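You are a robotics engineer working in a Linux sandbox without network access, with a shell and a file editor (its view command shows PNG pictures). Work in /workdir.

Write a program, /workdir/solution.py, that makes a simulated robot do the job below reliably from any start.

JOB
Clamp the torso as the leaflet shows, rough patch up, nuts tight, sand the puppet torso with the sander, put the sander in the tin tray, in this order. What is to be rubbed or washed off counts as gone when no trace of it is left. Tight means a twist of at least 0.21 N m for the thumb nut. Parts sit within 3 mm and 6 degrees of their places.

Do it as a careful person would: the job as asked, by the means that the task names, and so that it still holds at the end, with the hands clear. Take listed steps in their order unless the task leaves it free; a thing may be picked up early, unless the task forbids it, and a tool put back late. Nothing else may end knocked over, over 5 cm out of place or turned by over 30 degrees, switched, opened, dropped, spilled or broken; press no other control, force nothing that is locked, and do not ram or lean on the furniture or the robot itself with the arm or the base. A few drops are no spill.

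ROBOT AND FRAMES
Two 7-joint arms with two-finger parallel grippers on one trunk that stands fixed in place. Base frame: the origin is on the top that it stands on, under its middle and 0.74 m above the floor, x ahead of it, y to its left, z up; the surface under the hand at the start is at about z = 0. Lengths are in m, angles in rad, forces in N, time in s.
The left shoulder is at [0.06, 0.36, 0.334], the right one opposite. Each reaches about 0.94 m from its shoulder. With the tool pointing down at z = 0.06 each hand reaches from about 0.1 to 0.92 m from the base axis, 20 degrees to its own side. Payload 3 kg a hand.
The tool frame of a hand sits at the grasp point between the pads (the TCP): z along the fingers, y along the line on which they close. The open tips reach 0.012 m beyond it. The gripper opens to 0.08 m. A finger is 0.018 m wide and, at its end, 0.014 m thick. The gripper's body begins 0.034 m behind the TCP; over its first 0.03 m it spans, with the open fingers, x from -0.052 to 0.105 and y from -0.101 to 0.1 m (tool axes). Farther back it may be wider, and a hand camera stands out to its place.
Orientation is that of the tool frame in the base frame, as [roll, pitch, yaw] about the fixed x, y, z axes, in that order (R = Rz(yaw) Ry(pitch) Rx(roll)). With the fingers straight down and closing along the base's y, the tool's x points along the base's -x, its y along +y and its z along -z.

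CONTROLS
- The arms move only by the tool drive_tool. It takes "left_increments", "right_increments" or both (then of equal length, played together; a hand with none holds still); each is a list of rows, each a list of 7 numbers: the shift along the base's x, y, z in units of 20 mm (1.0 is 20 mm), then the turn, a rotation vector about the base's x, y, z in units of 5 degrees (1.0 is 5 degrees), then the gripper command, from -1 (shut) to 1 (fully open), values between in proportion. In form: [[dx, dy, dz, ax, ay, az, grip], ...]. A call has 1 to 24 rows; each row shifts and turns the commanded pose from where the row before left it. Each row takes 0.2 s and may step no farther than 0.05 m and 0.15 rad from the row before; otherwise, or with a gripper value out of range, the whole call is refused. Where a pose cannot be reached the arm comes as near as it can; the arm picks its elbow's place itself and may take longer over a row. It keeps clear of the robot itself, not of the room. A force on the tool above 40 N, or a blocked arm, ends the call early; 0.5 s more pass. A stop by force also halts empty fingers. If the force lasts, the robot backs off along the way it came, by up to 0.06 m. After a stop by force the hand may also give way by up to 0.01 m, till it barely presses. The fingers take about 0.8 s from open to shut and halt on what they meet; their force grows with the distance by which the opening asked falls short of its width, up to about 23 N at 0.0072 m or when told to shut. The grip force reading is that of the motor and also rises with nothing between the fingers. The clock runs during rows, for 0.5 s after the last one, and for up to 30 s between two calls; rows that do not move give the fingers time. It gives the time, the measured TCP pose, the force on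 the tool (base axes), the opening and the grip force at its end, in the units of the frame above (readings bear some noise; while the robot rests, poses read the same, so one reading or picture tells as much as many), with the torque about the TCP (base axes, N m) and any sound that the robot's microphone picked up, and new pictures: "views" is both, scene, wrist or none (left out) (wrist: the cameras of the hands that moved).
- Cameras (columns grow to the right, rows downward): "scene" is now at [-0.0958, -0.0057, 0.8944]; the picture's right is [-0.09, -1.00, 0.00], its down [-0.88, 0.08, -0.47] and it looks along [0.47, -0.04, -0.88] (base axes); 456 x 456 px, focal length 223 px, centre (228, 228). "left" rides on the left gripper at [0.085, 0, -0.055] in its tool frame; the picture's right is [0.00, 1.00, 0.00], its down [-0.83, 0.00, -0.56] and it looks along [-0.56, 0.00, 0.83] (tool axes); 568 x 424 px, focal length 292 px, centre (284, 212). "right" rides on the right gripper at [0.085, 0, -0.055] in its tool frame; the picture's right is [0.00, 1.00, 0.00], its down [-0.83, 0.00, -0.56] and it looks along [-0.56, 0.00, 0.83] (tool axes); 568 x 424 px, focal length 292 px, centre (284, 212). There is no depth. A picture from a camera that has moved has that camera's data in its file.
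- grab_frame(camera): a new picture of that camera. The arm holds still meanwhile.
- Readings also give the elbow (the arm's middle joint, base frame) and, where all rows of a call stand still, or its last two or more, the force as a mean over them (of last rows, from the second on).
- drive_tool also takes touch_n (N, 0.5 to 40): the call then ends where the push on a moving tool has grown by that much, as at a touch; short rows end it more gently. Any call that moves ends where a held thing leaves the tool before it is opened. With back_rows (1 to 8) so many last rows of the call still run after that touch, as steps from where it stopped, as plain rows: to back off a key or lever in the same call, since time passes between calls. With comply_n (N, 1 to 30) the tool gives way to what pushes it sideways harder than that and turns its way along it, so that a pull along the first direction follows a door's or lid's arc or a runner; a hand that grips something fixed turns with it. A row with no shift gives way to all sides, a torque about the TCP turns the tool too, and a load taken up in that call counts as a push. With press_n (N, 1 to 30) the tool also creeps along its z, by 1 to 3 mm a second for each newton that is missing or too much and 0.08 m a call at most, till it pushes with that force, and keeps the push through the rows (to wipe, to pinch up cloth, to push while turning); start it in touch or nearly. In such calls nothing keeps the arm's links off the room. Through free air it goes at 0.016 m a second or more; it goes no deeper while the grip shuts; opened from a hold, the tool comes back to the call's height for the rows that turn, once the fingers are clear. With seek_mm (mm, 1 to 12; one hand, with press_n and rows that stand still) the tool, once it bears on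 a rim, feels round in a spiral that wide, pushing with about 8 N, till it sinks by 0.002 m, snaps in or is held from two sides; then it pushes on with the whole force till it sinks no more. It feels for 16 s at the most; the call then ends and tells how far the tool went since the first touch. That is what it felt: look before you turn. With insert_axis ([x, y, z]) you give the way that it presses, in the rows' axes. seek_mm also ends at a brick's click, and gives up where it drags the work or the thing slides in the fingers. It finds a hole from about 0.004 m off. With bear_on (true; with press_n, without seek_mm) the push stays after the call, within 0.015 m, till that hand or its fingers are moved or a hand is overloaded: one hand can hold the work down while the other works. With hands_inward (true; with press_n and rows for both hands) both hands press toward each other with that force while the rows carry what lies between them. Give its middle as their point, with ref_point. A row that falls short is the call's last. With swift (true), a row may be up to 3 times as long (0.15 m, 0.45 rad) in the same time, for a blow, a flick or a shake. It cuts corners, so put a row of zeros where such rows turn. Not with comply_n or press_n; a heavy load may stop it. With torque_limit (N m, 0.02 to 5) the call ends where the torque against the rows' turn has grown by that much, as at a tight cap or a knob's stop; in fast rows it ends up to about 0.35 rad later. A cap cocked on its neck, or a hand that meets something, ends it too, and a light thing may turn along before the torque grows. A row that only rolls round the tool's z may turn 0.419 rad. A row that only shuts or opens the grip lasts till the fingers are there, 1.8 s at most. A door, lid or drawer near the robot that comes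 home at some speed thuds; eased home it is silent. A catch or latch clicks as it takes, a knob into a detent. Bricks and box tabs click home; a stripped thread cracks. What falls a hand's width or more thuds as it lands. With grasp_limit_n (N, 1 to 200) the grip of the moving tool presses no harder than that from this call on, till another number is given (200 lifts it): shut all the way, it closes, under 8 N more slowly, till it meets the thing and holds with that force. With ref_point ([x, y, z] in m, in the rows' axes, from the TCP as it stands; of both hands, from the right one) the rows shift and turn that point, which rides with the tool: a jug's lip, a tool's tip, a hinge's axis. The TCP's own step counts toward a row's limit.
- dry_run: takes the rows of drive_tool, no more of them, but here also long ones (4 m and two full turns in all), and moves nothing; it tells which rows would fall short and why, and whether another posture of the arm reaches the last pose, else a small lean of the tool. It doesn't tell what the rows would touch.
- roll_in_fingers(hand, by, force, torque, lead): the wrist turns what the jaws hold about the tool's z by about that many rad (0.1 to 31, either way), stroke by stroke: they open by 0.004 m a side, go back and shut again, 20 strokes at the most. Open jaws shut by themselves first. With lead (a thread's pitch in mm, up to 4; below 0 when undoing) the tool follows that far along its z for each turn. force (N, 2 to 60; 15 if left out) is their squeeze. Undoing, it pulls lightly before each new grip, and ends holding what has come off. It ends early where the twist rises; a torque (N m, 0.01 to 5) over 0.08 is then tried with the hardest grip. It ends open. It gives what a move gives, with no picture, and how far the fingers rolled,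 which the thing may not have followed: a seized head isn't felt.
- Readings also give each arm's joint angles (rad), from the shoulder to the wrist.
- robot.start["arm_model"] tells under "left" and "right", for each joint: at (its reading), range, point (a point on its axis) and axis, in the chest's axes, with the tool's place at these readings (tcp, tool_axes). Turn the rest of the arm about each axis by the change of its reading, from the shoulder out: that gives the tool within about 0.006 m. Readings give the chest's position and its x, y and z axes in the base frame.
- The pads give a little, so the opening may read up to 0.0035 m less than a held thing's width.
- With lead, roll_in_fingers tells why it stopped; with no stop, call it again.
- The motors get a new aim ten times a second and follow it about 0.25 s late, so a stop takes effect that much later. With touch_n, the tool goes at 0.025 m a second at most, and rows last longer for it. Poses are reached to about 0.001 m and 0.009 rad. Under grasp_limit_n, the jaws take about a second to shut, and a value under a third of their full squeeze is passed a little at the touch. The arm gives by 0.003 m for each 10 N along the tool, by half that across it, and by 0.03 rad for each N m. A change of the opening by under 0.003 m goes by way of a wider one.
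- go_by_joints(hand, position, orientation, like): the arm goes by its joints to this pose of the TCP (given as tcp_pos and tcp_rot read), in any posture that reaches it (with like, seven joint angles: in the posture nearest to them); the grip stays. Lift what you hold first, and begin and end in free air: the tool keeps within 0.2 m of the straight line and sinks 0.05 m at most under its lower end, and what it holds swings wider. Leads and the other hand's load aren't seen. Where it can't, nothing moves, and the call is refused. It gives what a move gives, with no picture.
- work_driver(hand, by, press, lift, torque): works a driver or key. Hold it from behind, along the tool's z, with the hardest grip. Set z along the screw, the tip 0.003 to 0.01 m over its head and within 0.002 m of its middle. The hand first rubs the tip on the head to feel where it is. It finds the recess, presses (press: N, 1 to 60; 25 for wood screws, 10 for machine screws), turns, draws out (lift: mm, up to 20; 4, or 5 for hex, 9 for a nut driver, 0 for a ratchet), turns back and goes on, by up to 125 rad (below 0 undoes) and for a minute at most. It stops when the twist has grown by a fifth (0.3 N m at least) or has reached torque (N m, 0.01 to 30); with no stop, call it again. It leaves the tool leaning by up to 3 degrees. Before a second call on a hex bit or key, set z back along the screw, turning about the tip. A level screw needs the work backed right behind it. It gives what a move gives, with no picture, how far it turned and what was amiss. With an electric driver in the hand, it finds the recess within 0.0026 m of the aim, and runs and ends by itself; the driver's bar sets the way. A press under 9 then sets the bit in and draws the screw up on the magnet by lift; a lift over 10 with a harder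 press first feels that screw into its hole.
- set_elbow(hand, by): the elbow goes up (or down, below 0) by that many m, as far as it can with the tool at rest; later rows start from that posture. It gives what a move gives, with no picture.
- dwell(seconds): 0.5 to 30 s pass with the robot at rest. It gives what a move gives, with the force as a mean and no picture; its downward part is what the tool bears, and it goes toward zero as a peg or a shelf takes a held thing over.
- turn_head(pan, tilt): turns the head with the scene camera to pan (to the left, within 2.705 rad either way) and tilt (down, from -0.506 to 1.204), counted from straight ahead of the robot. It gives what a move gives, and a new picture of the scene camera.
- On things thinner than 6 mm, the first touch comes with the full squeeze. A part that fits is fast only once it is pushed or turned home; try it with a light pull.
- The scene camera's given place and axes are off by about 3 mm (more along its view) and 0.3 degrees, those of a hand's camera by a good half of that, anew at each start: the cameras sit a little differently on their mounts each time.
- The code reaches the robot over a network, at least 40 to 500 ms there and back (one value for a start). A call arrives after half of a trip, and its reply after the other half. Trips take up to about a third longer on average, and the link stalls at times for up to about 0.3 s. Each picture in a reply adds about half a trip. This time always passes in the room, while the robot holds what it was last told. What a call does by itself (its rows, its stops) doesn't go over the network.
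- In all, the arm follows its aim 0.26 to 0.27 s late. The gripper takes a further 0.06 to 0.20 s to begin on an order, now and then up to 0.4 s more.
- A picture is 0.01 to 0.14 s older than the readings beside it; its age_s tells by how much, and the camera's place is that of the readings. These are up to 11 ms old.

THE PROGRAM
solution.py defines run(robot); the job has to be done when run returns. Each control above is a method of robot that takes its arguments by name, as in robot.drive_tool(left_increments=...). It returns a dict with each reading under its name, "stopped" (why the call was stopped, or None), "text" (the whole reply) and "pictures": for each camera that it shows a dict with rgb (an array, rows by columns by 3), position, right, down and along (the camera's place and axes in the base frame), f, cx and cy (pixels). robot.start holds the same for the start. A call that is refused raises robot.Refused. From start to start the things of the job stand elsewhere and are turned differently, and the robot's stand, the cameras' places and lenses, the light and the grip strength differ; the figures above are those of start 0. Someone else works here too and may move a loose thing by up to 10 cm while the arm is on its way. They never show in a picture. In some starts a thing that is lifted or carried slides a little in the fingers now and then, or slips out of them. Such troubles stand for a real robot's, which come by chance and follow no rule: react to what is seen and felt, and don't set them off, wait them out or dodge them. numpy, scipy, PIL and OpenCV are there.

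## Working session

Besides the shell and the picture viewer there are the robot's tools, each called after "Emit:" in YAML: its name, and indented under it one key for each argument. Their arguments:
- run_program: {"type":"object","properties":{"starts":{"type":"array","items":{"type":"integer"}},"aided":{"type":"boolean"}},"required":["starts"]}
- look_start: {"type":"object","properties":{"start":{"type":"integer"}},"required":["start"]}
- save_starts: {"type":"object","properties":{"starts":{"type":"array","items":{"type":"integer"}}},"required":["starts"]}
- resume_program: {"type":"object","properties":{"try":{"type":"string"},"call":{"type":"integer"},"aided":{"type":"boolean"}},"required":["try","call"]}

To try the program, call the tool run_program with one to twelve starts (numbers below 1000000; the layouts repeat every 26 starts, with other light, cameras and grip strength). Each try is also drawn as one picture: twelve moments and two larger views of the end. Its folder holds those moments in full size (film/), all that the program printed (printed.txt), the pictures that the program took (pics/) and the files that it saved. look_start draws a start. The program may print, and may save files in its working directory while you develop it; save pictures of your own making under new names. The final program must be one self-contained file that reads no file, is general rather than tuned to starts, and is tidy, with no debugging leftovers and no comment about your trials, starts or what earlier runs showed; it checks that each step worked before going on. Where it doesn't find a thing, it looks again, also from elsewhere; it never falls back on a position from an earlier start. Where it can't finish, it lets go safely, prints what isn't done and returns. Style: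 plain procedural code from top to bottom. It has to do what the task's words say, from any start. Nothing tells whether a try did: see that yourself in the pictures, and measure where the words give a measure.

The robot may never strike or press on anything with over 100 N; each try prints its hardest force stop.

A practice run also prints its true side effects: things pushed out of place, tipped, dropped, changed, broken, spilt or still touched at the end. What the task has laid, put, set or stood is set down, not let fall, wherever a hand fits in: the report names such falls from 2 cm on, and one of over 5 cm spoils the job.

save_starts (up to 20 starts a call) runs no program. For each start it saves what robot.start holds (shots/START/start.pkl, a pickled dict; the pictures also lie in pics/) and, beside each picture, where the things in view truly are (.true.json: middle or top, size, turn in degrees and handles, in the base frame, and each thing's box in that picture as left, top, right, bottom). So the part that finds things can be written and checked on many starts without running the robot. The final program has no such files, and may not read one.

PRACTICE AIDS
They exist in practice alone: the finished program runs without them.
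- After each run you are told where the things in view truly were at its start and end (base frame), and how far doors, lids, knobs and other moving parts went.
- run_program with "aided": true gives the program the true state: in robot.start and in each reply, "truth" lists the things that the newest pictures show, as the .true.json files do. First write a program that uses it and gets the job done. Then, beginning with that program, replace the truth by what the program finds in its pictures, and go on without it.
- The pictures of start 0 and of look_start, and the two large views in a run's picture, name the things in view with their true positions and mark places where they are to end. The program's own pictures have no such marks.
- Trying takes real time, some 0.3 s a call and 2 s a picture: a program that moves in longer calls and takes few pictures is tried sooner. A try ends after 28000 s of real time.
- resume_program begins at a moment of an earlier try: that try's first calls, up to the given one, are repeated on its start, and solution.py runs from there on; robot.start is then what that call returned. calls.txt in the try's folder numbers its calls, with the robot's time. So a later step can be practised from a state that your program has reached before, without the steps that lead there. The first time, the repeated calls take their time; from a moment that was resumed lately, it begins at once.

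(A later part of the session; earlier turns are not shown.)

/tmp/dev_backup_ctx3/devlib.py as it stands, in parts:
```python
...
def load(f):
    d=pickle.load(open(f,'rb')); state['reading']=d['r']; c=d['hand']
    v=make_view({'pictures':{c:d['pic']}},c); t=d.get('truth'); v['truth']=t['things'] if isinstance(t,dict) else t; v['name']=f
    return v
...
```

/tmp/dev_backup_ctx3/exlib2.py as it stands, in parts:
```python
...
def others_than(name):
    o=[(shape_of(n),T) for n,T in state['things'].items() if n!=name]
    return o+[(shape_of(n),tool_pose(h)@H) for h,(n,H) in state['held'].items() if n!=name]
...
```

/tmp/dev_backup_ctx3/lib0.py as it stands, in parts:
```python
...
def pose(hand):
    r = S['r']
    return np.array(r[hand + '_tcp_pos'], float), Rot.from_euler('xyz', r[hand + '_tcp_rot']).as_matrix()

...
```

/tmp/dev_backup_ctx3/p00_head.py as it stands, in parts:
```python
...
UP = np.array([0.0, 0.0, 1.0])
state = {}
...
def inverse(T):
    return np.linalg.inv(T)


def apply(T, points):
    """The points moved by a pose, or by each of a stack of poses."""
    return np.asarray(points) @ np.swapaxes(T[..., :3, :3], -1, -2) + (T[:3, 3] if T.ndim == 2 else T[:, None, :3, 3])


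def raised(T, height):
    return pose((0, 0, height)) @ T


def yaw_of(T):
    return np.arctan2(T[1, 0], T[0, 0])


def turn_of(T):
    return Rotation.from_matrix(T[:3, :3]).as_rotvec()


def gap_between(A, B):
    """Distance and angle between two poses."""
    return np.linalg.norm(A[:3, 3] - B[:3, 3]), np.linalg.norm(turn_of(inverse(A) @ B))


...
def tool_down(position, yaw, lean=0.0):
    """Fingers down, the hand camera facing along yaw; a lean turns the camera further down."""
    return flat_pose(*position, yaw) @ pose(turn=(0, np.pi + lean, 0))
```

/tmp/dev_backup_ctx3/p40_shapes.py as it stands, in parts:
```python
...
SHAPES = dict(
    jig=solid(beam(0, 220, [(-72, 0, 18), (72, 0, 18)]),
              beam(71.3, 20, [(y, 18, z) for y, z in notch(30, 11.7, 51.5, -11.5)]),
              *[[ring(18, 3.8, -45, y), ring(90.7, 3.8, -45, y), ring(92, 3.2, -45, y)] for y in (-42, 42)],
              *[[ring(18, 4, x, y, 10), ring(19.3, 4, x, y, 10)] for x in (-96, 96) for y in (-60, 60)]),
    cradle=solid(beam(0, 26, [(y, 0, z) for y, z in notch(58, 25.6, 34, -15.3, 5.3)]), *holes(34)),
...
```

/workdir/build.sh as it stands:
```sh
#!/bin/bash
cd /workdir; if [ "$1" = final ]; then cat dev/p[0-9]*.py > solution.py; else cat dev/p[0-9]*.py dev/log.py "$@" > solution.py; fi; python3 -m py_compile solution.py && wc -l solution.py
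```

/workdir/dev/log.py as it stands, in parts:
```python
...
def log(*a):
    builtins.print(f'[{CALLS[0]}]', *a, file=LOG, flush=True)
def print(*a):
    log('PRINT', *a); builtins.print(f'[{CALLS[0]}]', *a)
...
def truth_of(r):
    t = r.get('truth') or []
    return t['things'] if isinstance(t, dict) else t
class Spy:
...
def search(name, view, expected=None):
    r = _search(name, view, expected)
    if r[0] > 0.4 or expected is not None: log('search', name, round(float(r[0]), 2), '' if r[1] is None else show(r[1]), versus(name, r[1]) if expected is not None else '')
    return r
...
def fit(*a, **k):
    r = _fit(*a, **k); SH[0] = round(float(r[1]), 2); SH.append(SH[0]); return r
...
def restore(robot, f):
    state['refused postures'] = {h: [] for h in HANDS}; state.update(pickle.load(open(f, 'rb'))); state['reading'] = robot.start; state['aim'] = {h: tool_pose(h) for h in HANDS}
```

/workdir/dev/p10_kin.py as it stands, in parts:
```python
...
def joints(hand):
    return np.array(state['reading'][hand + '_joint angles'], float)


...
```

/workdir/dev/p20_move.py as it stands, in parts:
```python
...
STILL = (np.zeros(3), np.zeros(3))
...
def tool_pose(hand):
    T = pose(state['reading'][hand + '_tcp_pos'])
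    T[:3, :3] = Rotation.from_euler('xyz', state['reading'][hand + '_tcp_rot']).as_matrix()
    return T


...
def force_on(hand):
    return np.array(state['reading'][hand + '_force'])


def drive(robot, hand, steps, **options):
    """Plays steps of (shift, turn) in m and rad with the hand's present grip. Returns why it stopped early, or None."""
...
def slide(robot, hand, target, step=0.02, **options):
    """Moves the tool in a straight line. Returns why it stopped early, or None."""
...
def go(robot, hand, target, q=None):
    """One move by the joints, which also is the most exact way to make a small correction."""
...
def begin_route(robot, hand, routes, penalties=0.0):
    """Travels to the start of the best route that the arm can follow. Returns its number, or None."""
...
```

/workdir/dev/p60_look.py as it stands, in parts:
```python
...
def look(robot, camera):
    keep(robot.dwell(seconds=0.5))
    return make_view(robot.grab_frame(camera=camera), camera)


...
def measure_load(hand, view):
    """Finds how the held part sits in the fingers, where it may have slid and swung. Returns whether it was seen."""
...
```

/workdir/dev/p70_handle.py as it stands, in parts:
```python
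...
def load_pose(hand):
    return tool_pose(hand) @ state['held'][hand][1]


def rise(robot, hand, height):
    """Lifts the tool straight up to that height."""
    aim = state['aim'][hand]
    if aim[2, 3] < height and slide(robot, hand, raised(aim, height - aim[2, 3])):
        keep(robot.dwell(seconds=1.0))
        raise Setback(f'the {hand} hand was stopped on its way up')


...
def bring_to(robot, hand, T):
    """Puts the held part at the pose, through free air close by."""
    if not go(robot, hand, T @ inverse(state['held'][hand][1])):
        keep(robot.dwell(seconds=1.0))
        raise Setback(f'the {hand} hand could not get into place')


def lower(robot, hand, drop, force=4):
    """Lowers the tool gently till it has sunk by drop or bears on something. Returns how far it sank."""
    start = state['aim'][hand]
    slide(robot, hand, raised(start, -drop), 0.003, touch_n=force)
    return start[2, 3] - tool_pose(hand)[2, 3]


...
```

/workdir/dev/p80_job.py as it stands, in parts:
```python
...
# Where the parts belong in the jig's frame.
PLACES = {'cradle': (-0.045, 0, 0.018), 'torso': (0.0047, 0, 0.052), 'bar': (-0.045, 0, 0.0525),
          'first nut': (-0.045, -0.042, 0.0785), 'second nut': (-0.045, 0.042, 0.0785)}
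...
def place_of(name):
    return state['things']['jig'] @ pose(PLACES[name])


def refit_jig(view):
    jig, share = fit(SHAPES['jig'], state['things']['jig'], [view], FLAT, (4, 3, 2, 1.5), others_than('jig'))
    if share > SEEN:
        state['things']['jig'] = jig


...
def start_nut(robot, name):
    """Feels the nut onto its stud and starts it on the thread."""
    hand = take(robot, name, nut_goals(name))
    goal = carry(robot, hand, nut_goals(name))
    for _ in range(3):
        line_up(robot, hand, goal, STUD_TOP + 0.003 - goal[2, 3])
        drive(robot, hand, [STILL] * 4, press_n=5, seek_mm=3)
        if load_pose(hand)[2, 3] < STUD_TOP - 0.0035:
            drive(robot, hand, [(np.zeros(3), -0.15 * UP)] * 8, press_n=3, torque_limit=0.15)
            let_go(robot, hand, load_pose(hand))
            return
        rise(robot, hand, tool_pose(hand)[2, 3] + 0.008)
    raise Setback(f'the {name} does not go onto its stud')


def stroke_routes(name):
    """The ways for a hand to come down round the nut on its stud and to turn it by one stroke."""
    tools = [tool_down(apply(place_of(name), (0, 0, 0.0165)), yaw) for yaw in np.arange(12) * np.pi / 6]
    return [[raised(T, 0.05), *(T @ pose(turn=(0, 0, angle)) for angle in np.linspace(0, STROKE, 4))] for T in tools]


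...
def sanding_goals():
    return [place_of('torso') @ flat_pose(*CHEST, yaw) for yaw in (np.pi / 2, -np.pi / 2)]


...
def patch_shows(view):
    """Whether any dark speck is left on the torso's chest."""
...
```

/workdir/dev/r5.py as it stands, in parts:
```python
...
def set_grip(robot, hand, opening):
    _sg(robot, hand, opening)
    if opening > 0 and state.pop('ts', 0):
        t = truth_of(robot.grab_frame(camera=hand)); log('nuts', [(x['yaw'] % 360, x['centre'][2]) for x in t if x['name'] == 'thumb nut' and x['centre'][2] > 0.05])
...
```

Emit:
run_program:
  starts: [0]
  aided: true

```text
start 0: the program ran to its end; ended at 941 s after 573 calls; force stops 0; side effects: none; picture: runs/042_start0/film.png
truly, at the start (base frame, m): waist cradle middle [0.262, 0.109, 0.017], turned -71.0 degrees; puppet torso middle [0.419, 0.271, 0.031], turned -96.0 degrees; clamp bar middle [0.151, -0.12, 0.013], turned 132.0 degrees; thumb nut middle [0.195, 0.037, 0.009], turned -43.0 degrees; thumb nut middle [0.197, -0.289, 0.009], turned 11.0 degrees; sander middle [0.24, -0.214, 0.016], turned 145.0 degrees; jig tray top [0.386, -0.406, 0.004], turned -67.0 degrees; leaflet middle [0.623, -0.128, 0.133], turned -98.0 degrees; tin tray middle [0.386, -0.406, 0.009], turned -67.0 degrees; torso rest middle [0.419, 0.272, 0.014], turned -96.0 degrees
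truly, at the end (base frame, m): waist cradle middle [0.357, -0.011, 0.035], turned -99.0 degrees; puppet torso middle [0.349, -0.057, 0.052], turned -99.0 degrees; clamp bar middle [0.357, -0.01, 0.065], turned 81.0 degrees; thumb nut middle [0.315, -0.004, 0.086], turned -98.0 degrees; thumb nut middle [0.398, -0.017, 0.086], turned -155.0 degrees; sander middle [0.389, -0.406, 0.02], turned 112.0 degrees; jig tray top [0.386, -0.406, 0.004], turned -67.0 degrees
[571] The torso is clamped and sanded, and the sander is in the tray.
```

```bash
cd /workdir && awk '/screw the first nut/,/sand the rough/' runs/042_start0/log.txt | grep -v "gap 4[78]\.[0-9] *$" | grep "torque_limit\|nuts\|turned\|====\|check" | cut -c1-150 | sed 's/stopped in row/STOP/; s/drive//; s/torque_limit/tl/'
```

```text
[150] ===== screw the first nut on t 221.9 cpu 40
[188]    r {'press_n': 3, 'tl': 0.15} [314.9  -3.1  99.8] F [0.3 2.6 2.4] gap 30.8 tq 0.04 grip 22.6  
[200]    r {'tl': 0.26} [314.6  -3.1  94.2] F [-4.3  4.5  0.2] gap 30.9 tq -0.04 grip 23.1  
[204]    r {'tl': 0.26} [315.1  -3.7  94.5] F [-3.7  4.3  0.1] gap 31.1 tq 0.01 grip 22.6  
[208]    r {'tl': 0.26} [314.5  -3.   96. ] F [-4.8  3.3  3.1] gap 30.7 tq -0.04 grip 22.7  
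[212]    r {'tl': 0.26} [315.   -3.6  94.8] F [-1.2  3.6  0. ] gap 30.9 tq -0.02 grip 22.7  
[216]    r {'tl': 0.26} [314.7  -3.2  94.6] F [-3.3  3.4  0.1] gap 31.1 tq 0.0 grip 23.1  
[220]    r {'tl': 0.26} [314.4  -2.9  94. ] F [-6.   4.   0.1] gap 31.1 tq -0.01 grip 23.2  
[224]    r {'tl': 0.26} [314.8  -3.2  94. ] F [-5.5  4.5  0. ] gap 31.0 tq -0.02 grip 23.3  
[228]    r {'tl': 0.26} [314.7  -3.2  94.2] F [-3.   3.6  0. ] gap 30.9 tq 0.05 grip 22.9  
[232]    r {'tl': 0.26} [314.6  -3.2  95.5] F [-3.5  4.4  1.3] gap 30.8 tq 0.02 grip 23.0  
[236]    r {'tl': 0.26} [315.   -3.2  94.4] F [-2.9  4.1 -0.1] gap 30.8 tq -0.03 grip 23.4  
[240]    r {'tl': 0.26} [314.2  -2.6  93.3] F [-7.   8.5 -0.1] gap 31.0 tq 0.03 grip 22.9  
[244]    r {'tl': 0.26} [314.1  -3.   95.4] F [-5.8  3.7 -0.3] gap 31.1 tq 0.02 grip 22.6  
[248]    r {'tl': 0.26} [314.6  -2.8  94.7] F [-2.9  4.5 -1. ] gap 30.7 tq -0.07 grip 23.0  
[252]    r {'tl': 0.26} [315.6  -3.6  94.2] F [ 0.3  1.2 -0.3] gap 30.9 tq -0.25 grip 23.1 STOP 8 (right hand): the torque gr
[252]    turned 1.84
[253]    r {'tl': 0.7} [314.8  -3.2  94.5] F [ 1.   3.6 -0.7] gap 30.9 tq 0.21 grip 23.2  
[255] nuts [(267.0, 0.086)]
[258]    r {'tl': 0.26} [315.2  -3.6  94. ] F [1.3 0.1 0.1] gap 31.0 tq 0.0 grip 22.5 STOP 2 (right hand): the torque grew by
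[258]    turned 0.04
[259]    r {'tl': 0.7} [314.9  -4.3  93.8] F [ 3.9 -0.6  0.5] gap 31.0 tq 0.4 grip 23.1  
[261] nuts [(265.0, 0.086)]
[264]    r {'tl': 0.26} [314.9  -2.7  93.7] F [-0.8 -0.2 -0.2] gap 30.8 tq -0.01 grip 23.2 STOP 2 (right hand): the torque gr
[264]    turned 0.02
[265]    r {'tl': 0.7} [315.4  -3.5  93.7] F [ 2.4 -1.8 -0.1] gap 30.8 tq 0.14 grip 22.8  
[267] nuts [(265.0, 0.086)]
[270] check first nut 0.91 [-44.8 -42.3  78.7] r[ 0.  0. 34.] err [ 0.3 -0.8  1.2] yaw -65/-95.0 tilt 0/0
[270] ===== screw the second nut on t 435.1 cpu 47
[332]    r {'press_n': 3, 'tl': 0.15} [398.1 -18.1  99. ] F [-3.3  0.2  2.3] gap 31.0 tq 0.01 grip 22.8  
[347]    r {'tl': 0.26} [398.3 -17.5  94.7] F [-0.2 -0.6  0.9] gap 31.2 tq -0.03 grip 22.8  
[351]    r {'tl': 0.26} [398.1 -17.2  94.4] F [-3.5  0.6  0.6] gap 31.0 tq -0.01 grip 22.2  
[355]    r {'tl': 0.26} [398.4 -17.2  94.9] F [ 1.4  0.6 -4.2] gap 31.1 tq -0.03 grip 23.1  
[359]    r {'tl': 0.26} [398.3 -17.7  93.8] F [-0.3 -2.3 -0.3] gap 30.9 tq 0.02 grip 23.1  
[363]    r {'tl': 0.26} [398.1 -17.2  93.7] F [-2.7  0.3  0. ] gap 31.1 tq 0.03 grip 23.0  
[367]    r {'tl': 0.26} [398.9 -18.   95. ] F [-0.5 -0.2  0.4] gap 30.8 tq -0.06 grip 22.7  
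[371]    r {'tl': 0.26} [397.9 -16.6  94.9] F [-4.3  0.3  0.8] gap 31.2 tq -0.01 grip 22.7  
[375]    r {'tl': 0.26} [397.9 -17.1  94.1] F [-0.2  3.7  0.9] gap 31.4 tq 0.02 grip 23.1  
[379]    r {'tl': 0.26} [398.5 -17.6  95. ] F [-0.8 -3.6  0.8] gap 31.0 tq 0.03 grip 22.8  
[383]    r {'tl': 0.26} [398.2 -17.1  94.7] F [-3.3 -0.2  0.6] gap 31.2 tq 0.0 grip 23.6  
[387]    r {'tl': 0.26} [398.6 -17.3  94.5] F [ 1.6  1.3 -3.3] gap 30.4 tq -0.05 grip 23.0  
[391]    r {'tl': 0.26} [398.  -16.9  94.3] F [-2.3  3.8 -1. ] gap 31.4 tq 0.06 grip 22.9  
[395]    r {'tl': 0.26} [398.5 -17.6  93.7] F [-1.3 -2.9  0. ] gap 31.0 tq 0.0 grip 22.8  
[399]    r {'tl': 0.26} [399.  -17.2  94.6] F [-1.9 -0.9  0.7] gap 31.0 tq -0.13 grip 23.2 STOP 8 (right hand): the torque gr
[399]    turned 1.68
[400]    r {'tl': 0.7} [398.5 -17.8  93.5] F [-6.2 -7.8  4. ] gap 31.3 tq 0.17 grip 23.2  
[402] nuts [(265.0, 0.086), (204.0, 0.086)]
[405]    r {'tl': 0.26} [398.6 -16.6  93.9] F [-3.8  2.  -0.2] gap 31.0 tq -0.12 grip 22.9 STOP 3 (right hand): the torque gr
[405]    turned 0.62
[406]    r {'tl': 0.7} [397.9 -17.1  94.1] F [ 1.5 -0.6 -0.1] gap 31.0 tq 0.25 grip 22.0  
[408] nuts [(265.0, 0.086), (202.0, 0.086)]
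[411]    r {'tl': 0.26} [398.3 -16.3  93.3] F [ 1.1  0.1 -0.1] gap 31.0 tq -0.05 grip 22.7 STOP 3 (right hand): the torque gr
[411]    turned 0.3
[412]    r {'tl': 0.7} [399.  -17.1  93.9] F [-0.4 -1.   0.8] gap 31.5 tq 0.3 grip 22.7  
[414] nuts [(265.0, 0.086), (201.0, 0.086)]
[417] check second nut 0.99 [-44.2  42.1  78. ] r[  0.    0.  -30.5] err [ 0.5 -0.9  0.5] yaw -130/-159.0 tilt 0/0
[417] ===== retighten the first nut t 710.4 cpu 74
[427]    r {'tl': 0.26} [315.9  -4.5  95.2] F [-2.3 -2.8  4.5] gap 31.0 tq 0.01 grip 23.2 STOP 2 (right hand): the torque gre
[427]    turned 0.03
[428]    r {'tl': 0.7} [314.9  -4.1  95.1] F [-1.1  1.4  0.8] gap 30.9 tq 0.19 grip 22.7  
[430] nuts [(263.0, 0.086), (201.0, 0.086)]
[433]    r {'tl': 0.26} [315.9  -4.6  95.3] F [0.1 0.6 0.7] gap 30.8 tq 0.06 grip 23.0 STOP 2 (right hand): the torque grew b
[433]    turned 0.09
[434]    r {'tl': 0.7} [315.3  -3.7  95.3] F [ 0.2  0.7 -0.1] gap 30.8 tq 0.45 grip 23.1  
[436] nuts [(262.0, 0.086), (201.0, 0.086)]
[439]    r {'tl': 0.26} [315.7  -4.3  95.5] F [-2.  -1.2  3.3] gap 30.9 tq -0.14 grip 22.8 STOP 2 (right hand): the torque gr
[439]    turned 0.04
[440]    r {'tl': 0.7} [315.3  -3.9  95.1] F [ 0.9 -0.5  0.1] gap 30.9 tq 0.28 grip 22.8  
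[442] nuts [(262.0, 0.086), (201.0, 0.086)]
[445] check first nut 0.9 [-44.8 -42.8  78.4] r[ 0.   0.  31.3] err [ 0.1 -0.6  0.9] yaw -68/-98.0 tilt 0/0
[445] ===== retighten the second nut t 747.0 cpu 76
[454]    r {'tl': 0.26} [398.1 -18.6  95.4] F [-1.3 -1.1  1.8] gap 31.0 tq -0.08 grip 22.6 STOP 2 (right hand): the torque gr
[454]    turned 0.08
[455]    r {'tl': 0.7} [398.7 -17.2  95.3] F [ 1.   5.2 -0.6] gap 30.9 tq 0.16 grip 22.9  
[457] nuts [(262.0, 0.086), (202.0, 0.086)]
[460]    r {'tl': 0.26} [398.3 -18.5  95.4] F [0.1 0.8 0.4] gap 30.9 tq -0.15 grip 23.2 STOP 2 (right hand): the torque grew 
[460]    turned 0.05
[461]    r {'tl': 0.7} [398.3 -17.2  95.3] F [-0.7  3.2  1.6] gap 31.0 tq 0.25 grip 23.3  
[463] nuts [(262.0, 0.086), (202.0, 0.086)]
[466]    r {'tl': 0.26} [398.2 -18.1  95.4] F [-0.2  1.7 -0.4] gap 30.7 tq -0.15 grip 22.8 STOP 2 (right hand): the torque gr
[466]    turned 0.05
[467]    r {'tl': 0.7} [397.8 -17.2  95.3] F [-1.1  2.5  0.2] gap 30.8 tq 0.15 grip 23.1  
[469] nuts [(262.0, 0.086), (205.0, 0.086)]
[472] check second nut 0.95 [-45.1  41.8  78.3] r[  0.    0.  -25.8] err [ 0.1 -0.8  0.9] yaw -125/-155.0 tilt 0/0
[472] ===== sand the rough patch t 783.1 cpu 78
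```

```bash
cd /workdir && cat > dev/r6.py <<'EOF'
def run(robot):
    robot = Spy(robot)
    restore(robot, '/workdir/runs/042_start0/state472.pk'); hand = 'right'; state['opening'][hand] = 0.048
    np.set_printoptions(precision=2, suppress=True)
    P = builtins.print
    start = min((r[1] for r in stroke_routes('second nut')), key=lambda T: gap_between(T, tool_pose(hand))[1]) @ pose(turn=(0, 0, 0.3))
    go(robot, hand, raised(start, 0.025)); lower(robot, hand, 0.025); go(robot, hand, start)
    def nut(t): return [x['yaw'] % 360 for x in t if x['name'] == 'thumb nut' and x['centre'][0] > 0.38]
    def yaw(): return nut(truth_of(robot.grab_frame(camera=hand)))
    def ang(): return round(np.degrees(turn_of(inverse(start) @ tool_pose(hand))[2]), 1)
    P(yaw(), joints(hand))
    set_grip(robot, hand, 0)
    for sign, n in ((1, 16), (-1, 26)):
        for k in range(n):
            drive(robot, hand, [(np.zeros(3), sign * 0.035 * UP)] * 2)
            P(ang(), state['reading'][hand + '_ft_torque'][2], nut(truth_of(state['reading'])), yaw() if k % 2 else '', end=' | ')
        P()
    set_grip(robot, hand, 0.048); P(yaw())
EOF
./build.sh dev/r6.py
```

```text
1548 solution.py
```

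Emit:
resume_program:
  try: "042_start0"
  call: 472
  aided: true

```text
start 0: the program ran to its end; ended at 827 s after 70 calls; force stops 0; side effects: none; picture: runs/043_start0/film.png
truly, at the start (base frame, m): waist cradle middle [0.262, 0.109, 0.017], turned -71.0 degrees; puppet torso middle [0.419, 0.271, 0.031], turned -96.0 degrees; clamp bar middle [0.151, -0.12, 0.013], turned 132.0 degrees; thumb nut middle [0.195, 0.037, 0.009], turned -43.0 degrees; thumb nut middle [0.197, -0.289, 0.009], turned 11.0 degrees; sander middle [0.24, -0.214, 0.016], turned 145.0 degrees; jig tray top [0.386, -0.406, 0.004], turned -67.0 degrees; leaflet middle [0.623, -0.128, 0.133], turned -98.0 degrees; tin tray middle [0.386, -0.406, 0.009], turned -67.0 degrees; torso rest middle [0.419, 0.272, 0.014], turned -96.0 degrees
truly, at the end (base frame, m): waist cradle middle [0.357, -0.011, 0.035], turned -100.0 degrees; puppet torso middle [0.349, -0.06, 0.052], turned -99.0 degrees; clamp bar middle [0.357, -0.011, 0.065], turned 81.0 degrees; thumb nut middle [0.315, -0.004, 0.086], turned -101.0 degrees; thumb nut middle [0.398, -0.017, 0.086], turned -157.0 degrees; sander middle [0.24, -0.214, 0.016], turned 145.0 degrees; leaflet middle [0.623, -0.128, 0.133], turned -98.0 degrees; torso rest middle [0.419, 0.272, 0.014], turned -96.0 degrees; tin tray middle [0.386, -0.406, 0.009], turned -67.0 degrees
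[202.0] [ 1.19  0.28 -0.37  2.46  0.25  0.43  0.91]
-3.5 -0.2 [202.0]  | -7.5 -0.32 [202.0] [202.0] | -11.2 -0.38 [204.0]  | -15.4 -0.34 [207.0] [207.0] | -19.7 -0.27 [207.0]  | -23.6 -0.25 [207.0] [207.0] | -27.6 -0.21 [207.0]  | -31.7 -0.13 [208.0] [208.0] | -35.7 -0.35 [208.0]  | -39.7 -0.2 [212.0] [212.0] | -44.0 -0.23 [216.0]  | -48.1 -0.2 [220.0] [220.0] | -52.1 -0.09 [224.0]  | -56.2 -0.11 [228.0] [228.0] | -60.3 -0.03 [232.0]  | -64.2 -0.05 [236.0] [236.0] | 
-60.3 0.04 [232.0]  | -56.3 0.09 [228.0] [228.0] | -52.5 0.14 [224.0]  | -48.2 0.13 [220.0] [220.0] | -44.6 0.18 [216.0]  | -40.7 0.16 [213.0] [213.0] | -36.9 0.38 [211.0]  | -32.7 0.37 [208.0] [208.0] | -28.6 0.33 [208.0]  | -24.7 0.31 [208.0] [208.0] | -20.6 0.28 [208.0]  | -16.3 0.13 [207.0] [207.0] | -12.7 0.28 [207.0]  | -8.8 0.28 [207.0] [207.0] | -4.9 0.38 [206.0]  | -0.5 0.28 [205.0] [205.0] | 3.6 0.25 [205.0]  | 7.7 0.22 [205.0] [205.0] | 11.6 0.23 [204.0]  | 15.6 0.25 [204.0] [204.0] | 19.4 0.4 [204.0]  | 23.4 0.28 [204.0] [204.0] | 27.7 0.22 [204.0]  | 31.9 0.21 [204.0] [204.0] | 35.7 0.29 [203.0]  | 39.5 0.3 [203.0] [203.0] | 
[203.0]
```

```bash
cd /workdir && cat > /tmp/tr.py <<'EOF'
import pickle,glob,sys,re
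import numpy as np
for d in sys.argv[1:]:
    L=open(d+'/log.txt').read().split('\n'); step={}; cur=''
    for l in L:
        if '=====' in l: cur=l.split('===== ')[1].split(' t ')[0]
        m=re.search(r'\] v(\d+)',l)
        if m: step[int(m[1])]=cur
    last=None; print(d)
    for f in sorted(glob.glob(d+'/v*.pkl')):
        v=pickle.load(open(f,'rb')); t=v['truth']; t=t['things'] if isinstance(t,dict) else t
        if not t or 'jig' not in v['state']['things']: continue
        J=v['state']['things']['jig']
        for x in t:
            if x['name']=='puppet torso' and x['centre'][2]<0.06 and x['centre'][2]>0.045:
                c=tuple(x['centre'])+(x['yaw'],x['tilt'])
                if c!=last: print('  ',f[-8:],step.get(int(f[-7:-4])),c,np.round((np.linalg.inv(J)@np.r_[x['centre'],1])[:3]*1000,1))
                last=c
EOF
python3 /tmp/tr.py runs/042_start0 runs/040_start*; grep "check torso" runs/04[02]*/log.txt
```

```text
runs/042_start0
   v023.pkl lay the torso in the cradle (0.349, -0.06, 0.052, -99.0, 0) [ 5.7  1.3 52. ]
   v078.pkl sand the rough patch (0.349, -0.059, 0.052, -99.0, 0) [ 3.4 -0.1 52. ]
   v079.pkl sand the rough patch (0.349, -0.057, 0.052, -99.0, 0) [ 1.4 -0.4 52. ]
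runs/040_start12
   v027.pkl lay the torso in the cradle (0.29, -0.096, 0.052, -54.0, 0) [ 7.6  0.6 52. ]
   v040.pkl put the bar over the torso (0.289, -0.096, 0.052, -54.0, 0) [ 4.5 -0.3 52. ]
runs/040_start2
   v021.pkl lay the torso in the cradle (0.289, -0.095, 0.052, -54.0, 0) [ 5.6 -0.2 52. ]
   v029.pkl put the bar over the torso (0.289, -0.095, 0.052, -55.0, 0) [ 4.1  1.5 52. ]
runs/040_start7
   v031.pkl lay the torso in the cradle (0.29, -0.096, 0.052, -54.0, 0) [ 5.8  1.6 52. ]
   v078.pkl sand the rough patch (0.29, -0.096, 0.052, -55.0, 0) [ 7.1  0.4 52. ]
runs/040_start9
   v025.pkl lay the torso in the cradle (0.349, -0.059, 0.052, -99.0, 0) [ 4.9  1.2 52. ]
   v065.pkl sand the rough patch (0.349, -0.058, 0.052, -99.0, 0) [ 2.7 -0.8 52. ]
runs/040_start12/log.txt:[140] check torso 0.93 [ 5.4  0.6 52.3] r[-0.1  0.3  0.1] err [-1.3  1.8  0.3] yaw -54/-54.0 tilt 0/0
runs/040_start2/log.txt:[114] check torso 0.92 [ 5.1  0.6 51.7] r[ 0.1  0.2 -0.1] err [ 0.4  0.8 -0.3] yaw -54/-54.0 tilt 0/0
runs/040_start7/log.txt:[164] check torso 0.92 [ 5.8  0.3 52.1] r[ 0.1  0.3 -0.2] err [-1.  -0.8  0.1] yaw -55/-54.0 tilt 0/0
runs/040_start9/log.txt:[108] check torso 0.84 [ 4.5  0.6 51.6] r[0.2 0.3 0.1] err [-0.5  0.5 -0.4] yaw -99/-99.0 tilt 0/0
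runs/042_start0/log.txt:[111] check torso 0.82 [ 4.4 -0.  52.4] r[-0.3  0.4 -0.1] err [-1.1  1.5  0.4] yaw -99/-99.0 tilt 1/0
```

```bash
cd /workdir && awk '/sand the rough/,/put the sander/' runs/042_start0/log.txt | cut -c1-190 | tail -52; grep -h "patch_shows" runs/040*/log.txt | cut -c1-60 | tr '\n' ';'
```

```text
[497] load sander True 2 0.94 moved [-1.6  0.1 -0.3] r[-0.6  1.4 -1.2] err [-2.2 -1.5  0.6] yaw -50/130.0 tilt 1/1
[498]   go_by l  [399.5 125.6  45.8] F [-0.3 -0.5  0.2] gap 40.6  
[499]   drive l {'touch_n': 3} [399.3 125.3  23. ] F [-0.5 -0.2  0.9] gap 40.6 stopped in row 10 (left hand): TOUCH 
[500]   drive l  [399.3 125.3  23. ] F [-0.1  0.  -0.2] gap 55.0  
[501]   drive l  [397.9 124.  140.5] F [-0.2 -0.5 -0.3] gap 55.0  
[501] best_grasp sander n=2 cost 3.1 right
[510]   drive r  [394.  122.8 156.1] F [ 0.2 -0.6  0.9] gap 59.8  
[512] v073 right
[512] search sander 0.86 [396.7 122.5   0. ] r[  0.    0.  -51.6] err [-0.3 -0.5 -0.2] yaw -52/129.0 tilt 0/0
[513]   go_by r  [396.9 122.7  66.2] F [ 0.  -0.1  0.3] gap 59.8  
[515] v074 right
[516]   drive r {'touch_n': 6} [396.9 121.3  20.2] F [ 0.3 -0.4 -0.4] gap 59.8  
[517]   go_by r  [396.7 122.4  21.3] F [-0.4 -0.1  0.1] gap 59.8  
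[518]   drive r  [396.7 122.4  21.3] F [0.6 0.9 0.4] gap 40.6  
[519]   drive r  [396.9 120.9 142.5] F [ 0.2 -0.1 -0.5] gap 40.6  
[521] v075 right
[521] load sander True 2 0.97 moved [-0.7 -0.5 -0.3] r[-0.   0.4  0. ] err [ 0.8 -0.8  0. ] yaw -52/129.0 tilt 0/0
[525] v076 right
[525] load sander True 2 1.0 moved [ 1.9 -0.3 -0.8] r[-0.6 -0.4  0. ] err [ 0.5 -2.1  0.5] yaw -9/171.0 tilt 1/1
[526]   go_by r  [344.2 -84.2 103.8] F [-0.4  0.2  0.6] gap 40.6  
[527]   drive r {'touch_n': 2} [344.4 -83.   96.3] F [-0.6 -0.3  0.3] gap 40.6 stopped in row 4 (right hand): TOUCH 
[528]   drive r {'press_n': 6} [344.5 -82.8  96.2] F [-2.5 -1.5  6.7] gap 40.6  
[529]   drive r {'press_n': 6} [344.8 -82.4  96.3] F [-0.4  1.3  4.6] gap 40.6  
[530]   drive r  [344.6 -84.4 184.4] F [-0.5 -0.1  0. ] gap 40.6  
[533] v077 right
[533] load sander True 2 0.96 moved [-1.2  0.4  0.4] r[0.9 0.1 0. ] err [-0.  -0.9  0.1] yaw -9/171.0 tilt 1/1
[533] patch_shows True [ 14.8  62.5 101.3]
[534]   go_by r  [344.8 -85.5 103.5] F [-0.4  0.5 -0.2] gap 40.6  
[535]   drive r {'touch_n': 2} [345.2 -85.   96.5] F [0.  0.7 0.9] gap 40.6 stopped in row 5 (right hand): TOUCH 
[536]   drive r {'press_n': 6} [345.4 -85.   96.4] F [-1.4 -1.7  8.6] gap 40.6  
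[537]   drive r {'press_n': 6} [346.  -83.9  96.1] F [0.2 2.6 4.7] gap 40.6  
[538]   drive r  [345.2 -86.8 182.7] F [ 0.6 -0.3 -0.5] gap 40.6  
[541] v078 right
[541] load sander True 2 0.95 moved [-0.  -0.3 -0. ] r[-0.1  0.1  0.1] err [ 0.4 -0.7  0.6] yaw -9/171.0 tilt 0/0
[541] patch_shows False [0.  5.1 9.9]
[542]   go_by r  [344.7 -84.8 103.9] F [ 0.1  0.  -0.8] gap 40.6  
[543]   drive r {'touch_n': 2} [345.1 -84.6  96.4] F [ 0.1 -0.6  1.1] gap 40.6 stopped in row 5 (right hand): TOUCH 
[544]   drive r {'press_n': 6} [344.5 -85.3  96.2] F [-0.8 -1.6  8.6] gap 40.6  
[545]   drive r {'press_n': 6} [344.3 -84.3  96.4] F [0.5 1.1 5.3] gap 40.6  
[546]   drive r  [343.9 -85.7 183.7] F [ 0.3 -0.4 -0.4] gap 40.6  
[549] v079 right
[549] load sander True 2 0.97 moved [-0.2 -0.   0. ] r[ 0.1 -0.  -0. ] err [ 1.  -0.4  0.1] yaw -9/171.0 tilt 0/0
[549] patch_shows False [ 0.   4.9 13.9]
[550]   go_by r  [344.5 -85.6 103.4] F [-0.2  0.1 -0.2] gap 40.6  
[551]   drive r {'touch_n': 2} [345.  -85.   96.2] F [0.3 0.7 0.6] gap 40.6 stopped in row 5 (right hand): TOUCH 
[552]   drive r {'press_n': 6} [345.2 -84.9  96.2] F [-1.  -0.1  6.3] gap 40.6  
[553]   drive r {'press_n': 6} [345.4 -84.   96.2] F [-0.9  3.3  4.5] gap 40.6  
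[554]   drive r  [344.9 -84.9 185. ] F [ 0.6  0.4 -1.6] gap 40.6  
[557] v080 right
[557] load sander True 2 0.94 moved [ 0.3 -0.1 -0.2] r[-0.  0.  0.] err [ 0.7 -0.3  1. ] yaw -9/171.0 tilt 0/0
[557] patch_shows False [ 0.   5.3 12.8]
[557] ===== put the sander in the tray t 918.8 cpu 91
[630] patch_shows True [ 15.2  67.1 113.9];[638] patch_shows False [ 0.   6.4 11.7];[646] patch_shows False [ 0.   6.5 12.8];[654] patch_shows False [0. 4. 8.];[513] patch_shows True [ 14.6  69.7 124.1];[521] patch_shows False [ 0.2  8.8 12.4];[529] patch_shows False [0.  4.  9.3];[537] patch_shows False [ 0.4  6.6 10.1];[645] patch_shows True [ 16.9  67.2 105.9];[653] patch_shows False [0.2 3.  8.3];[661] patch_shows False [0.2 2.6 7.4];[669] patch_shows False [0.2 3.4 9. ];[588] patch_shows True [ 17.   71.2 109.4];[596] patch_shows False [0.3 6.  9.3];[604] patch_shows False [ 0.   3.6 10.5];[612] patch_shows False [ 0.   4.3 16.7];
```

```bash
cd /workdir && cat > dev/r7.py <<'EOF'
def run(robot):
    robot = Spy(robot)
    restore(robot, '/workdir/runs/042_start0/state472.pk'); hand = 'right'
    state.update(pickle.load(open('/workdir/runs/042_start0/v076.pkl', 'rb'))['state']); state['opening'][hand] = 0
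    np.set_printoptions(precision=1, suppress=True)
    P = builtins.print
    J = state['things']['jig']
    def tor(): return [(x['name'][:6], apply(inverse(J), x['centre'])[:2] * 1000) for x in truth_of(state['reading']) if x['name'] in ('puppet torso', 'clamp bar')]
    measure_load(hand, look(robot, hand))
    goal = min(sanding_goals(), key=lambda T: gap_between(T, load_pose(hand))[1])
    stroke = 0.0075 * place_of('torso')[:3, 0]
    bring_to(robot, hand, raised(goal, 0.008)); lower(robot, hand, 0.015, 2); drive(robot, hand, [STILL] * 2, press_n=6)
    for k in range(2):
        for ways in ((1, 1), (-1, -1), (-1, -1), (1, 1)):
            drive(robot, hand, [(way * stroke, np.zeros(3)) for way in ways], press_n=6)
            P(ways[0], apply(inverse(J), tool_pose(hand)[:3, 3]) * 1000, J[:3, :3].T @ force_on(hand), tor())
    for k in range(6):
        drive(robot, hand, [(way * stroke, np.zeros(3)) for way in (1, 1, -1, -1, -1, -1, 1, 1) * 3], press_n=6)
        P(apply(inverse(J), tool_pose(hand)[:3, 3]) * 1000, J[:3, :3].T @ force_on(hand), tor())
EOF
./build.sh dev/r7.py
```

```text
1549 solution.py
```

Emit:
resume_program:
  try: "042_start0"
  call: 525
  aided: true

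```text
start 0: the program ran to its end; ended at 906 s after 19 calls; force stops 0; side effects: jig block is still touched; picture: runs/044_start0/film.png
truly, at the start (base frame, m): waist cradle middle [0.262, 0.109, 0.017], turned -71.0 degrees; puppet torso middle [0.419, 0.271, 0.031], turned -96.0 degrees; clamp bar middle [0.151, -0.12, 0.013], turned 132.0 degrees; thumb nut middle [0.195, 0.037, 0.009], turned -43.0 degrees; thumb nut middle [0.197, -0.289, 0.009], turned 11.0 degrees; sander middle [0.24, -0.214, 0.016], turned 145.0 degrees; jig tray top [0.386, -0.406, 0.004], turned -67.0 degrees; leaflet middle [0.623, -0.128, 0.133], turned -98.0 degrees; tin tray middle [0.386, -0.406, 0.009], turned -67.0 degrees; torso rest middle [0.419, 0.272, 0.014], turned -96.0 degrees
truly, at the end (base frame, m): waist cradle middle [0.357, -0.011, 0.035], turned -100.0 degrees; puppet torso middle [0.349, -0.06, 0.052], turned -99.0 degrees; clamp bar middle [0.357, -0.011, 0.065], turned 81.0 degrees; thumb nut middle [0.315, -0.004, 0.086], turned -101.0 degrees; thumb nut middle [0.398, -0.017, 0.086], turned -158.0 degrees; sander middle [0.344, -0.083, 0.091], turned 171.0 degrees; jig tray top [0.386, -0.406, 0.004], turned -67.0 degrees; leaflet middle [0.623, -0.128, 0.133], turned -98.0 degrees; tin tray middle [0.386, -0.406, 0.009], turned -67.0 degrees; torso rest middle [0.419, 0.272, 0.014], turned -96.0 degrees
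1 [42.1 -1.4 96.4] [-2.4  0.   4.4] [('puppet', array([4.4, 0. ])), ('clamp ', array([-45.2,   0.1]))]
-1 [29.  -1.1 96.5] [ 1.3 -0.3  5.4] [('puppet', array([4.4, 0. ])), ('clamp ', array([-45.2,   0.1]))]
-1 [13.9 -1.1 96.4] [2.4 1.1 6. ] [('puppet', array([4.4, 0. ])), ('clamp ', array([-45.2,   0.1]))]
1 [27.7 -0.9 96.2] [-2.2 -0.5  4.4] [('puppet', array([4.4, 0. ])), ('clamp ', array([-45.2,   0.1]))]
1 [42.4 -1.3 96.2] [-1.1  0.5  4.9] [('puppet', array([4.4, 0. ])), ('clamp ', array([-45.2,   0.1]))]
-1 [29.1 -0.9 96.3] [ 2.2 -0.4  6.2] [('puppet', array([4.4, 0. ])), ('clamp ', array([-45.2,   0.1]))]
-1 [13.8 -1.1 96.2] [ 2.1 -0.3  5.8] [('puppet', array([4.4, 0. ])), ('clamp ', array([-45.2,   0.1]))]
1 [27.5 -1.5 96.4] [-1.1 -0.2  4.1] [('puppet', array([4.4, 0. ])), ('clamp ', array([-45.2,   0.1]))]
[26.9 -1.2 96.3] [-2.5 -0.   5.1] [('puppet', array([4.4, 0. ])), ('clamp ', array([-45.2,   0.1]))]
[27.1 -0.8 96.2] [-1.6 -0.4  5.8] [('puppet', array([4.4, 0. ])), ('clamp ', array([-45.2,   0.1]))]
[27.  -1.3 96.3] [-2.5 -0.1  4.8] [('puppet', array([4.4, 0. ])), ('clamp ', array([-45.2,   0.1]))]
[27.  -1.1 96.2] [-2.2  0.7  4.5] [('puppet', array([4.4, 0. ])), ('clamp ', array([-45.2,   0.1]))]
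[27.7 -0.9 96.2] [-2.9  0.2  5.4] [('puppet', array([4.4, 0. ])), ('clamp ', array([-45.2,   0.1]))]
[27.2 -1.1 96.2] [-2.1 -1.   5.5] [('puppet', array([4.4, 0. ])), ('clamp ', array([-45.2,   0.1]))]
```

```bash
cd /workdir && cat > dev/r8.py <<'EOF'
def run(robot):
    robot = Spy(robot)
    restore(robot, '/workdir/runs/042_start0/state472.pk'); hand = 'right'; state['opening'][hand] = 0.048
    np.set_printoptions(precision=1, suppress=True)
    P = builtins.print
    J = state['things']['jig']
    look(robot, hand)
    def T(): return truth_of(state['reading'])
    def nuts(): return [x['yaw'] % 360 for x in sorted((x for x in T() if x['name'] == 'thumb nut'), key=lambda x: x['centre'][0])]
    def tor(): return [round(apply(inverse(J), x['centre'])[0] * 1000, 1) for x in T() if x['name'] in ('puppet torso', 'clamp bar', 'waist cradle')]
    base = tool_pose(hand)
    def push():
        set_grip(robot, hand, 0)
        for x, way in ((0.10, -1), (-0.092, 1)):
            t = tool_down(apply(J, (x, 0, 0.068 if way < 0 else 0.068)), yaw_of(J) + np.pi / 2)
            assert begin_route(robot, hand, [[raised(t, 0.07), t], [raised(t, 0.07) @ pose(turn=(0, 0, np.pi)), t @ pose(turn=(0, 0, np.pi))]]) is not None
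            slide(robot, hand, raised(state['aim'][hand], -0.07), touch_n=4)
            a = state['aim'][hand]; ax = way * J[:3, 0]
            slide(robot, hand, pose(0.02 * ax) @ a, 0.002, touch_n=1.5); out = []
            for k in range(6):
                drive(robot, hand, [(0.001 * ax, np.zeros(3)), STILL, STILL])
                f = -force_on(hand) @ ax; out.append(f'{apply(inverse(J), tool_pose(hand)[:3, 3])[0] * 1000:.1f}:{f:.0f}N')
                if f > 10: break
            P(' push', way, *out, tor())
            slide(robot, hand, a); rise(robot, hand, 0.14)
    def loosen(i, deg):
        name = ('first nut', 'second nut')[i]
        n = begin_route(robot, hand, stroke_routes(name)); start = stroke_routes(name)[n][1] @ pose(turn=(0, 0, 1.5))
        set_grip(robot, hand, 0.048); go(robot, hand, raised(start, 0.05)); go(robot, hand, raised(start, 0.025)); lower(robot, hand, 0.025); go(robot, hand, start); set_grip(robot, hand, 0)
        y = nuts()[i]
        for k in range(30):
            drive(robot, hand, [(np.zeros(3), 0.025 * UP)] * 2)
            if nuts()[i] - y >= deg: break
        set_grip(robot, hand, 0.048); rise(robot, hand, 0.14)
    try:
        P(nuts(), tor()); push()
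        for k in range(3):
            loosen(1, 5); loosen(0, 5); P(nuts(), tor()); push()
    except Exception: P(traceback.format_exc())
EOF
./build.sh dev/r8.py
```

```text
1569 solution.py
```

Emit:
resume_program:
  try: "042_start0"
  call: 472
  aided: true

```text
start 0: the program ran to its end; ended at 1051 s after 190 calls; force stops 0; side effects: none; picture: runs/045_start0/film.png
truly, at the start (base frame, m): waist cradle middle [0.262, 0.109, 0.017], turned -71.0 degrees; puppet torso middle [0.419, 0.271, 0.031], turned -96.0 degrees; clamp bar middle [0.151, -0.12, 0.013], turned 132.0 degrees; thumb nut middle [0.195, 0.037, 0.009], turned -43.0 degrees; thumb nut middle [0.197, -0.289, 0.009], turned 11.0 degrees; sander middle [0.24, -0.214, 0.016], turned 145.0 degrees; jig tray top [0.386, -0.406, 0.004], turned -67.0 degrees; leaflet middle [0.623, -0.128, 0.133], turned -98.0 degrees; tin tray middle [0.386, -0.406, 0.009], turned -67.0 degrees; torso rest middle [0.419, 0.272, 0.014], turned -96.0 degrees
truly, at the end (base frame, m): waist cradle middle [0.357, -0.011, 0.035], turned -100.0 degrees; puppet torso middle [0.348, -0.063, 0.052], turned -99.0 degrees; clamp bar middle [0.357, -0.011, 0.065], turned 81.0 degrees; thumb nut middle [0.315, -0.004, 0.086], turned -82.0 degrees; thumb nut middle [0.398, -0.017, 0.086], turned -142.0 degrees; sander middle [0.24, -0.214, 0.016], turned 145.0 degrees; jig tray top [0.386, -0.406, 0.004], turned -67.0 degrees; torso rest middle [0.419, 0.272, 0.014], turned -96.0 degrees; leaflet middle [0.623, -0.128, 0.133], turned -98.0 degrees
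[259.0, 202.0] [np.float64(-45.2), np.float64(4.4), np.float64(-45.2)]
 push -1 92.0:0N 91.5:6N 91.5:6N 91.0:10N [np.float64(-45.2), np.float64(0.5), np.float64(-45.2)]
 push 1 -83.4:1N -83.2:6N -83.0:8N -82.6:12N [np.float64(-45.2), np.float64(7.5), np.float64(-45.2)]
[264.0, 207.0] [np.float64(-45.2), np.float64(7.5), np.float64(-45.2)]
 push -1 94.8:-0N 94.1:0N 93.1:1N 92.1:2N 91.8:3N 91.5:6N [np.float64(-45.2), np.float64(0.5), np.float64(-45.2)]
 push 1 -83.3:3N -83.1:5N -82.9:6N -82.8:9N -82.7:13N [np.float64(-45.2), np.float64(7.5), np.float64(-45.2)]
[271.0, 212.0] [np.float64(-45.2), np.float64(7.5), np.float64(-45.2)]
 push -1 96.0:1N 95.2:0N 94.1:1N 94.1:0N 94.1:1N 92.1:1N [np.float64(-45.2), np.float64(2.4), np.float64(-45.2)]
 push 1 -83.5:2N -83.3:4N -83.0:6N -82.9:9N -82.5:11N [np.float64(-45.2), np.float64(7.5), np.float64(-45.2)]
[278.0, 217.0] [np.float64(-45.2), np.float64(7.5), np.float64(-45.2)]
 push -1 91.9:-0N 91.8:1N 91.4:5N 91.4:6N 91.2:9N 91.0:12N [np.float64(-45.2), np.float64(0.5), np.float64(-45.2)]
 push 1 -83.2:2N -82.9:5N -82.9:7N -82.9:9N -82.5:14N [np.float64(-45.2), np.float64(7.5), np.float64(-45.2)]
```

```bash
cd /workdir && sed -i "s/'torso': (0.0047, 0, 0.052)/'torso': (0.0042, 0, 0.052)/" dev/p80_job.py && cat > dev/r7.py <<'EOF'
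def run(robot):
    robot = Spy(robot)
    restore(robot, '/workdir/runs/042_start0/state472.pk'); hand = 'right'
    state.update(pickle.load(open('/workdir/runs/042_start0/v076.pkl', 'rb'))['state']); state['opening'][hand] = 0
    np.set_printoptions(precision=1, suppress=True)
    P = builtins.print
    J = state['things']['jig']
    def tor(): return [(apply(inverse(J), x['centre'])[:2] * 1000, x['yaw'], x['tilt']) for x in truth_of(state['reading']) if x['name'] in ('puppet torso',)]
    measure_load(hand, look(robot, hand))
    goal = min(sanding_goals(), key=lambda T: gap_between(T, load_pose(hand))[1])
    stroke = 0.006 * place_of('torso')[:3, 1]
    for k in range(6):
        bring_to(robot, hand, raised(goal, 0.008)); lower(robot, hand, 0.015, 2); drive(robot, hand, [STILL] * 2, press_n=5)
        if k == 5:
            for ways in ((1, 1), (-1, -1), (-1, -1), (1, 1)):
                drive(robot, hand, [(way * stroke, np.zeros(3)) for way in ways], press_n=5)
                P(ways[0], apply(inverse(J), tool_pose(hand)[:3, 3]) * 1000, J[:3, :3].T @ force_on(hand), tor())
        drive(robot, hand, [(way * stroke, np.zeros(3)) for way in (1, 1, -1, -1, -1, -1, 1, 1) * 3], press_n=5)
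        P(apply(inverse(J), tool_pose(hand)[:3, 3]) * 1000, J[:3, :3].T @ force_on(hand), tor())
        rise(robot, hand, tool_pose(hand)[2, 3] + 0.09)
        go(robot, hand, state['aim'][hand] @ pose((-0.03, 0, 0)))
        view = look(robot, hand); measure_load(hand, view); P(patch_shows(view), state['dips'] * 1000)
EOF
./build.sh dev/r7.py
```

```text
1552 solution.py
```

Emit:
resume_program:
  try: "042_start0"
  call: 525
  aided: true

```text
start 0: the program ran to its end; ended at 943 s after 54 calls; force stops 0; side effects: jig block is still touched; picture: runs/046_start0/film.png
truly, at the start (base frame, m): waist cradle middle [0.262, 0.109, 0.017], turned -71.0 degrees; puppet torso middle [0.419, 0.271, 0.031], turned -96.0 degrees; clamp bar middle [0.151, -0.12, 0.013], turned 132.0 degrees; thumb nut middle [0.195, 0.037, 0.009], turned -43.0 degrees; thumb nut middle [0.197, -0.289, 0.009], turned 11.0 degrees; sander middle [0.24, -0.214, 0.016], turned 145.0 degrees; jig tray top [0.386, -0.406, 0.004], turned -67.0 degrees; leaflet middle [0.623, -0.128, 0.133], turned -98.0 degrees; tin tray middle [0.386, -0.406, 0.009], turned -67.0 degrees; torso rest middle [0.419, 0.272, 0.014], turned -96.0 degrees
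truly, at the end (base frame, m): waist cradle middle [0.357, -0.011, 0.035], turned -100.0 degrees; puppet torso middle [0.349, -0.057, 0.052], turned -99.0 degrees; clamp bar middle [0.357, -0.011, 0.065], turned 81.0 degrees; thumb nut middle [0.315, -0.004, 0.086], turned -101.0 degrees; thumb nut middle [0.398, -0.017, 0.086], turned -158.0 degrees; sander middle [0.349, -0.054, 0.181], turned 171.0 degrees; jig tray top [0.386, -0.406, 0.004], turned -67.0 degrees; leaflet middle [0.623, -0.128, 0.133], turned -98.0 degrees; torso rest middle [0.419, 0.272, 0.014], turned -96.0 degrees; tin tray middle [0.386, -0.406, 0.009], turned -67.0 degrees
[28.  -1.9 96.3] [ 0.9 -1.8  5.3] [(array([ 3.4, -0.1]), -99.0, 1)]
True [ 25.1  99.7 168.8]
[28.2  0.1 96. ] [-0.9 -1.2  2.8] [(array([ 3.4, -0.1]), -99.0, 0)]
True [ 15.   64.9 116.1]
[27.5 -1.1 95.9] [ 0.6 -1.6  4.2] [(array([ 2.4, -0.3]), -99.0, 1)]
True [13.1 50.4 90.4]
[27.1 -1.2 95.4] [ 0.4 -1.7  5.4] [(array([ 1.4, -0.4]), -99.0, 1)]
False [0.  4.3 8.3]
[27.2 -0.9 94.6] [ 0.  -1.4  6.8] [(array([ 1.4, -0.4]), -99.0, 0)]
False [0.  3.8 8.5]
1 [28.2 10.8 94.6] [ 0.8 -2.   3.1] [(array([ 1.4, -0.4]), -99.0, 1)]
-1 [27.9 -0.2 94.8] [-0.8  1.4  2.7] [(array([ 1.4, -0.4]), -99.0, 1)]
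-1 [ 27.7 -12.4  94.8] [1.2 0.8 3.5] [(array([ 1.4, -0.4]), -99.0, 1)]
1 [27.4 -0.9 94.8] [-0.5 -0.2  1.8] [(array([ 1.4, -0.4]), -99.0, 0)]
[27.2 -1.  94.3] [ 0.6 -0.8  5.7] [(array([ 1.4, -0.4]), -99.0, 0)]
False [0.  3.9 6.3]
```

```bash
cd /workdir && cat > dev/r7.py <<'EOF'
def run(robot):
    robot = Spy(robot)
    restore(robot, '/workdir/runs/042_start0/state472.pk'); hand = 'right'
    state.update(pickle.load(open('/workdir/runs/042_start0/v076.pkl', 'rb'))['state']); state['opening'][hand] = 0
    np.set_printoptions(precision=1, suppress=True)
    P = builtins.print
    J = state['things']['jig']
    def tor(): return [(apply(inverse(J), x['centre'])[:2] * 1000, x['yaw'], x['tilt']) for x in truth_of(state['reading']) if x['name'] in ('puppet torso',)]
    measure_load(hand, look(robot, hand))
    goal = min(sanding_goals(), key=lambda T: gap_between(T, load_pose(hand))[1])
    stroke = 0.0075 * place_of('torso')[:3, 0]
    for k, F in enumerate((3, 3, 3, 3, 3, 4, 4, 6, 6, 6, 9, 9)):
        bring_to(robot, hand, raised(goal, 0.008)); lower(robot, hand, 0.015, 2); drive(robot, hand, [STILL] * 2, press_n=F)
        drive(robot, hand, [(way * stroke, np.zeros(3)) for way in (1, 1, -1, -1, -1, -1, 1, 1) * 3], press_n=F)
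        P(F, apply(inverse(J), tool_pose(hand)[:3, 3]) * 1000, J[:3, :3].T @ force_on(hand), tor(), end=' ')
        rise(robot, hand, tool_pose(hand)[2, 3] + 0.09)
        go(robot, hand, state['aim'][hand] @ pose((-0.03, 0, 0)))
        view = look(robot, hand); measure_load(hand, view); 
        refit_jig(view); T, sh = fit(SHAPES['torso'], state['things']['torso'], [view], (0.003, 0.001, 0.001, 0.02, 0.02, 0.02), others=others_than('torso'))
        P(patch_shows(view), state['dips'] * 1000, (inverse(state['things']['jig']) @ T)[:3, 3] * 1000, round(sh, 2))
EOF
./build.sh dev/r7.py
```

```text
1550 solution.py
```

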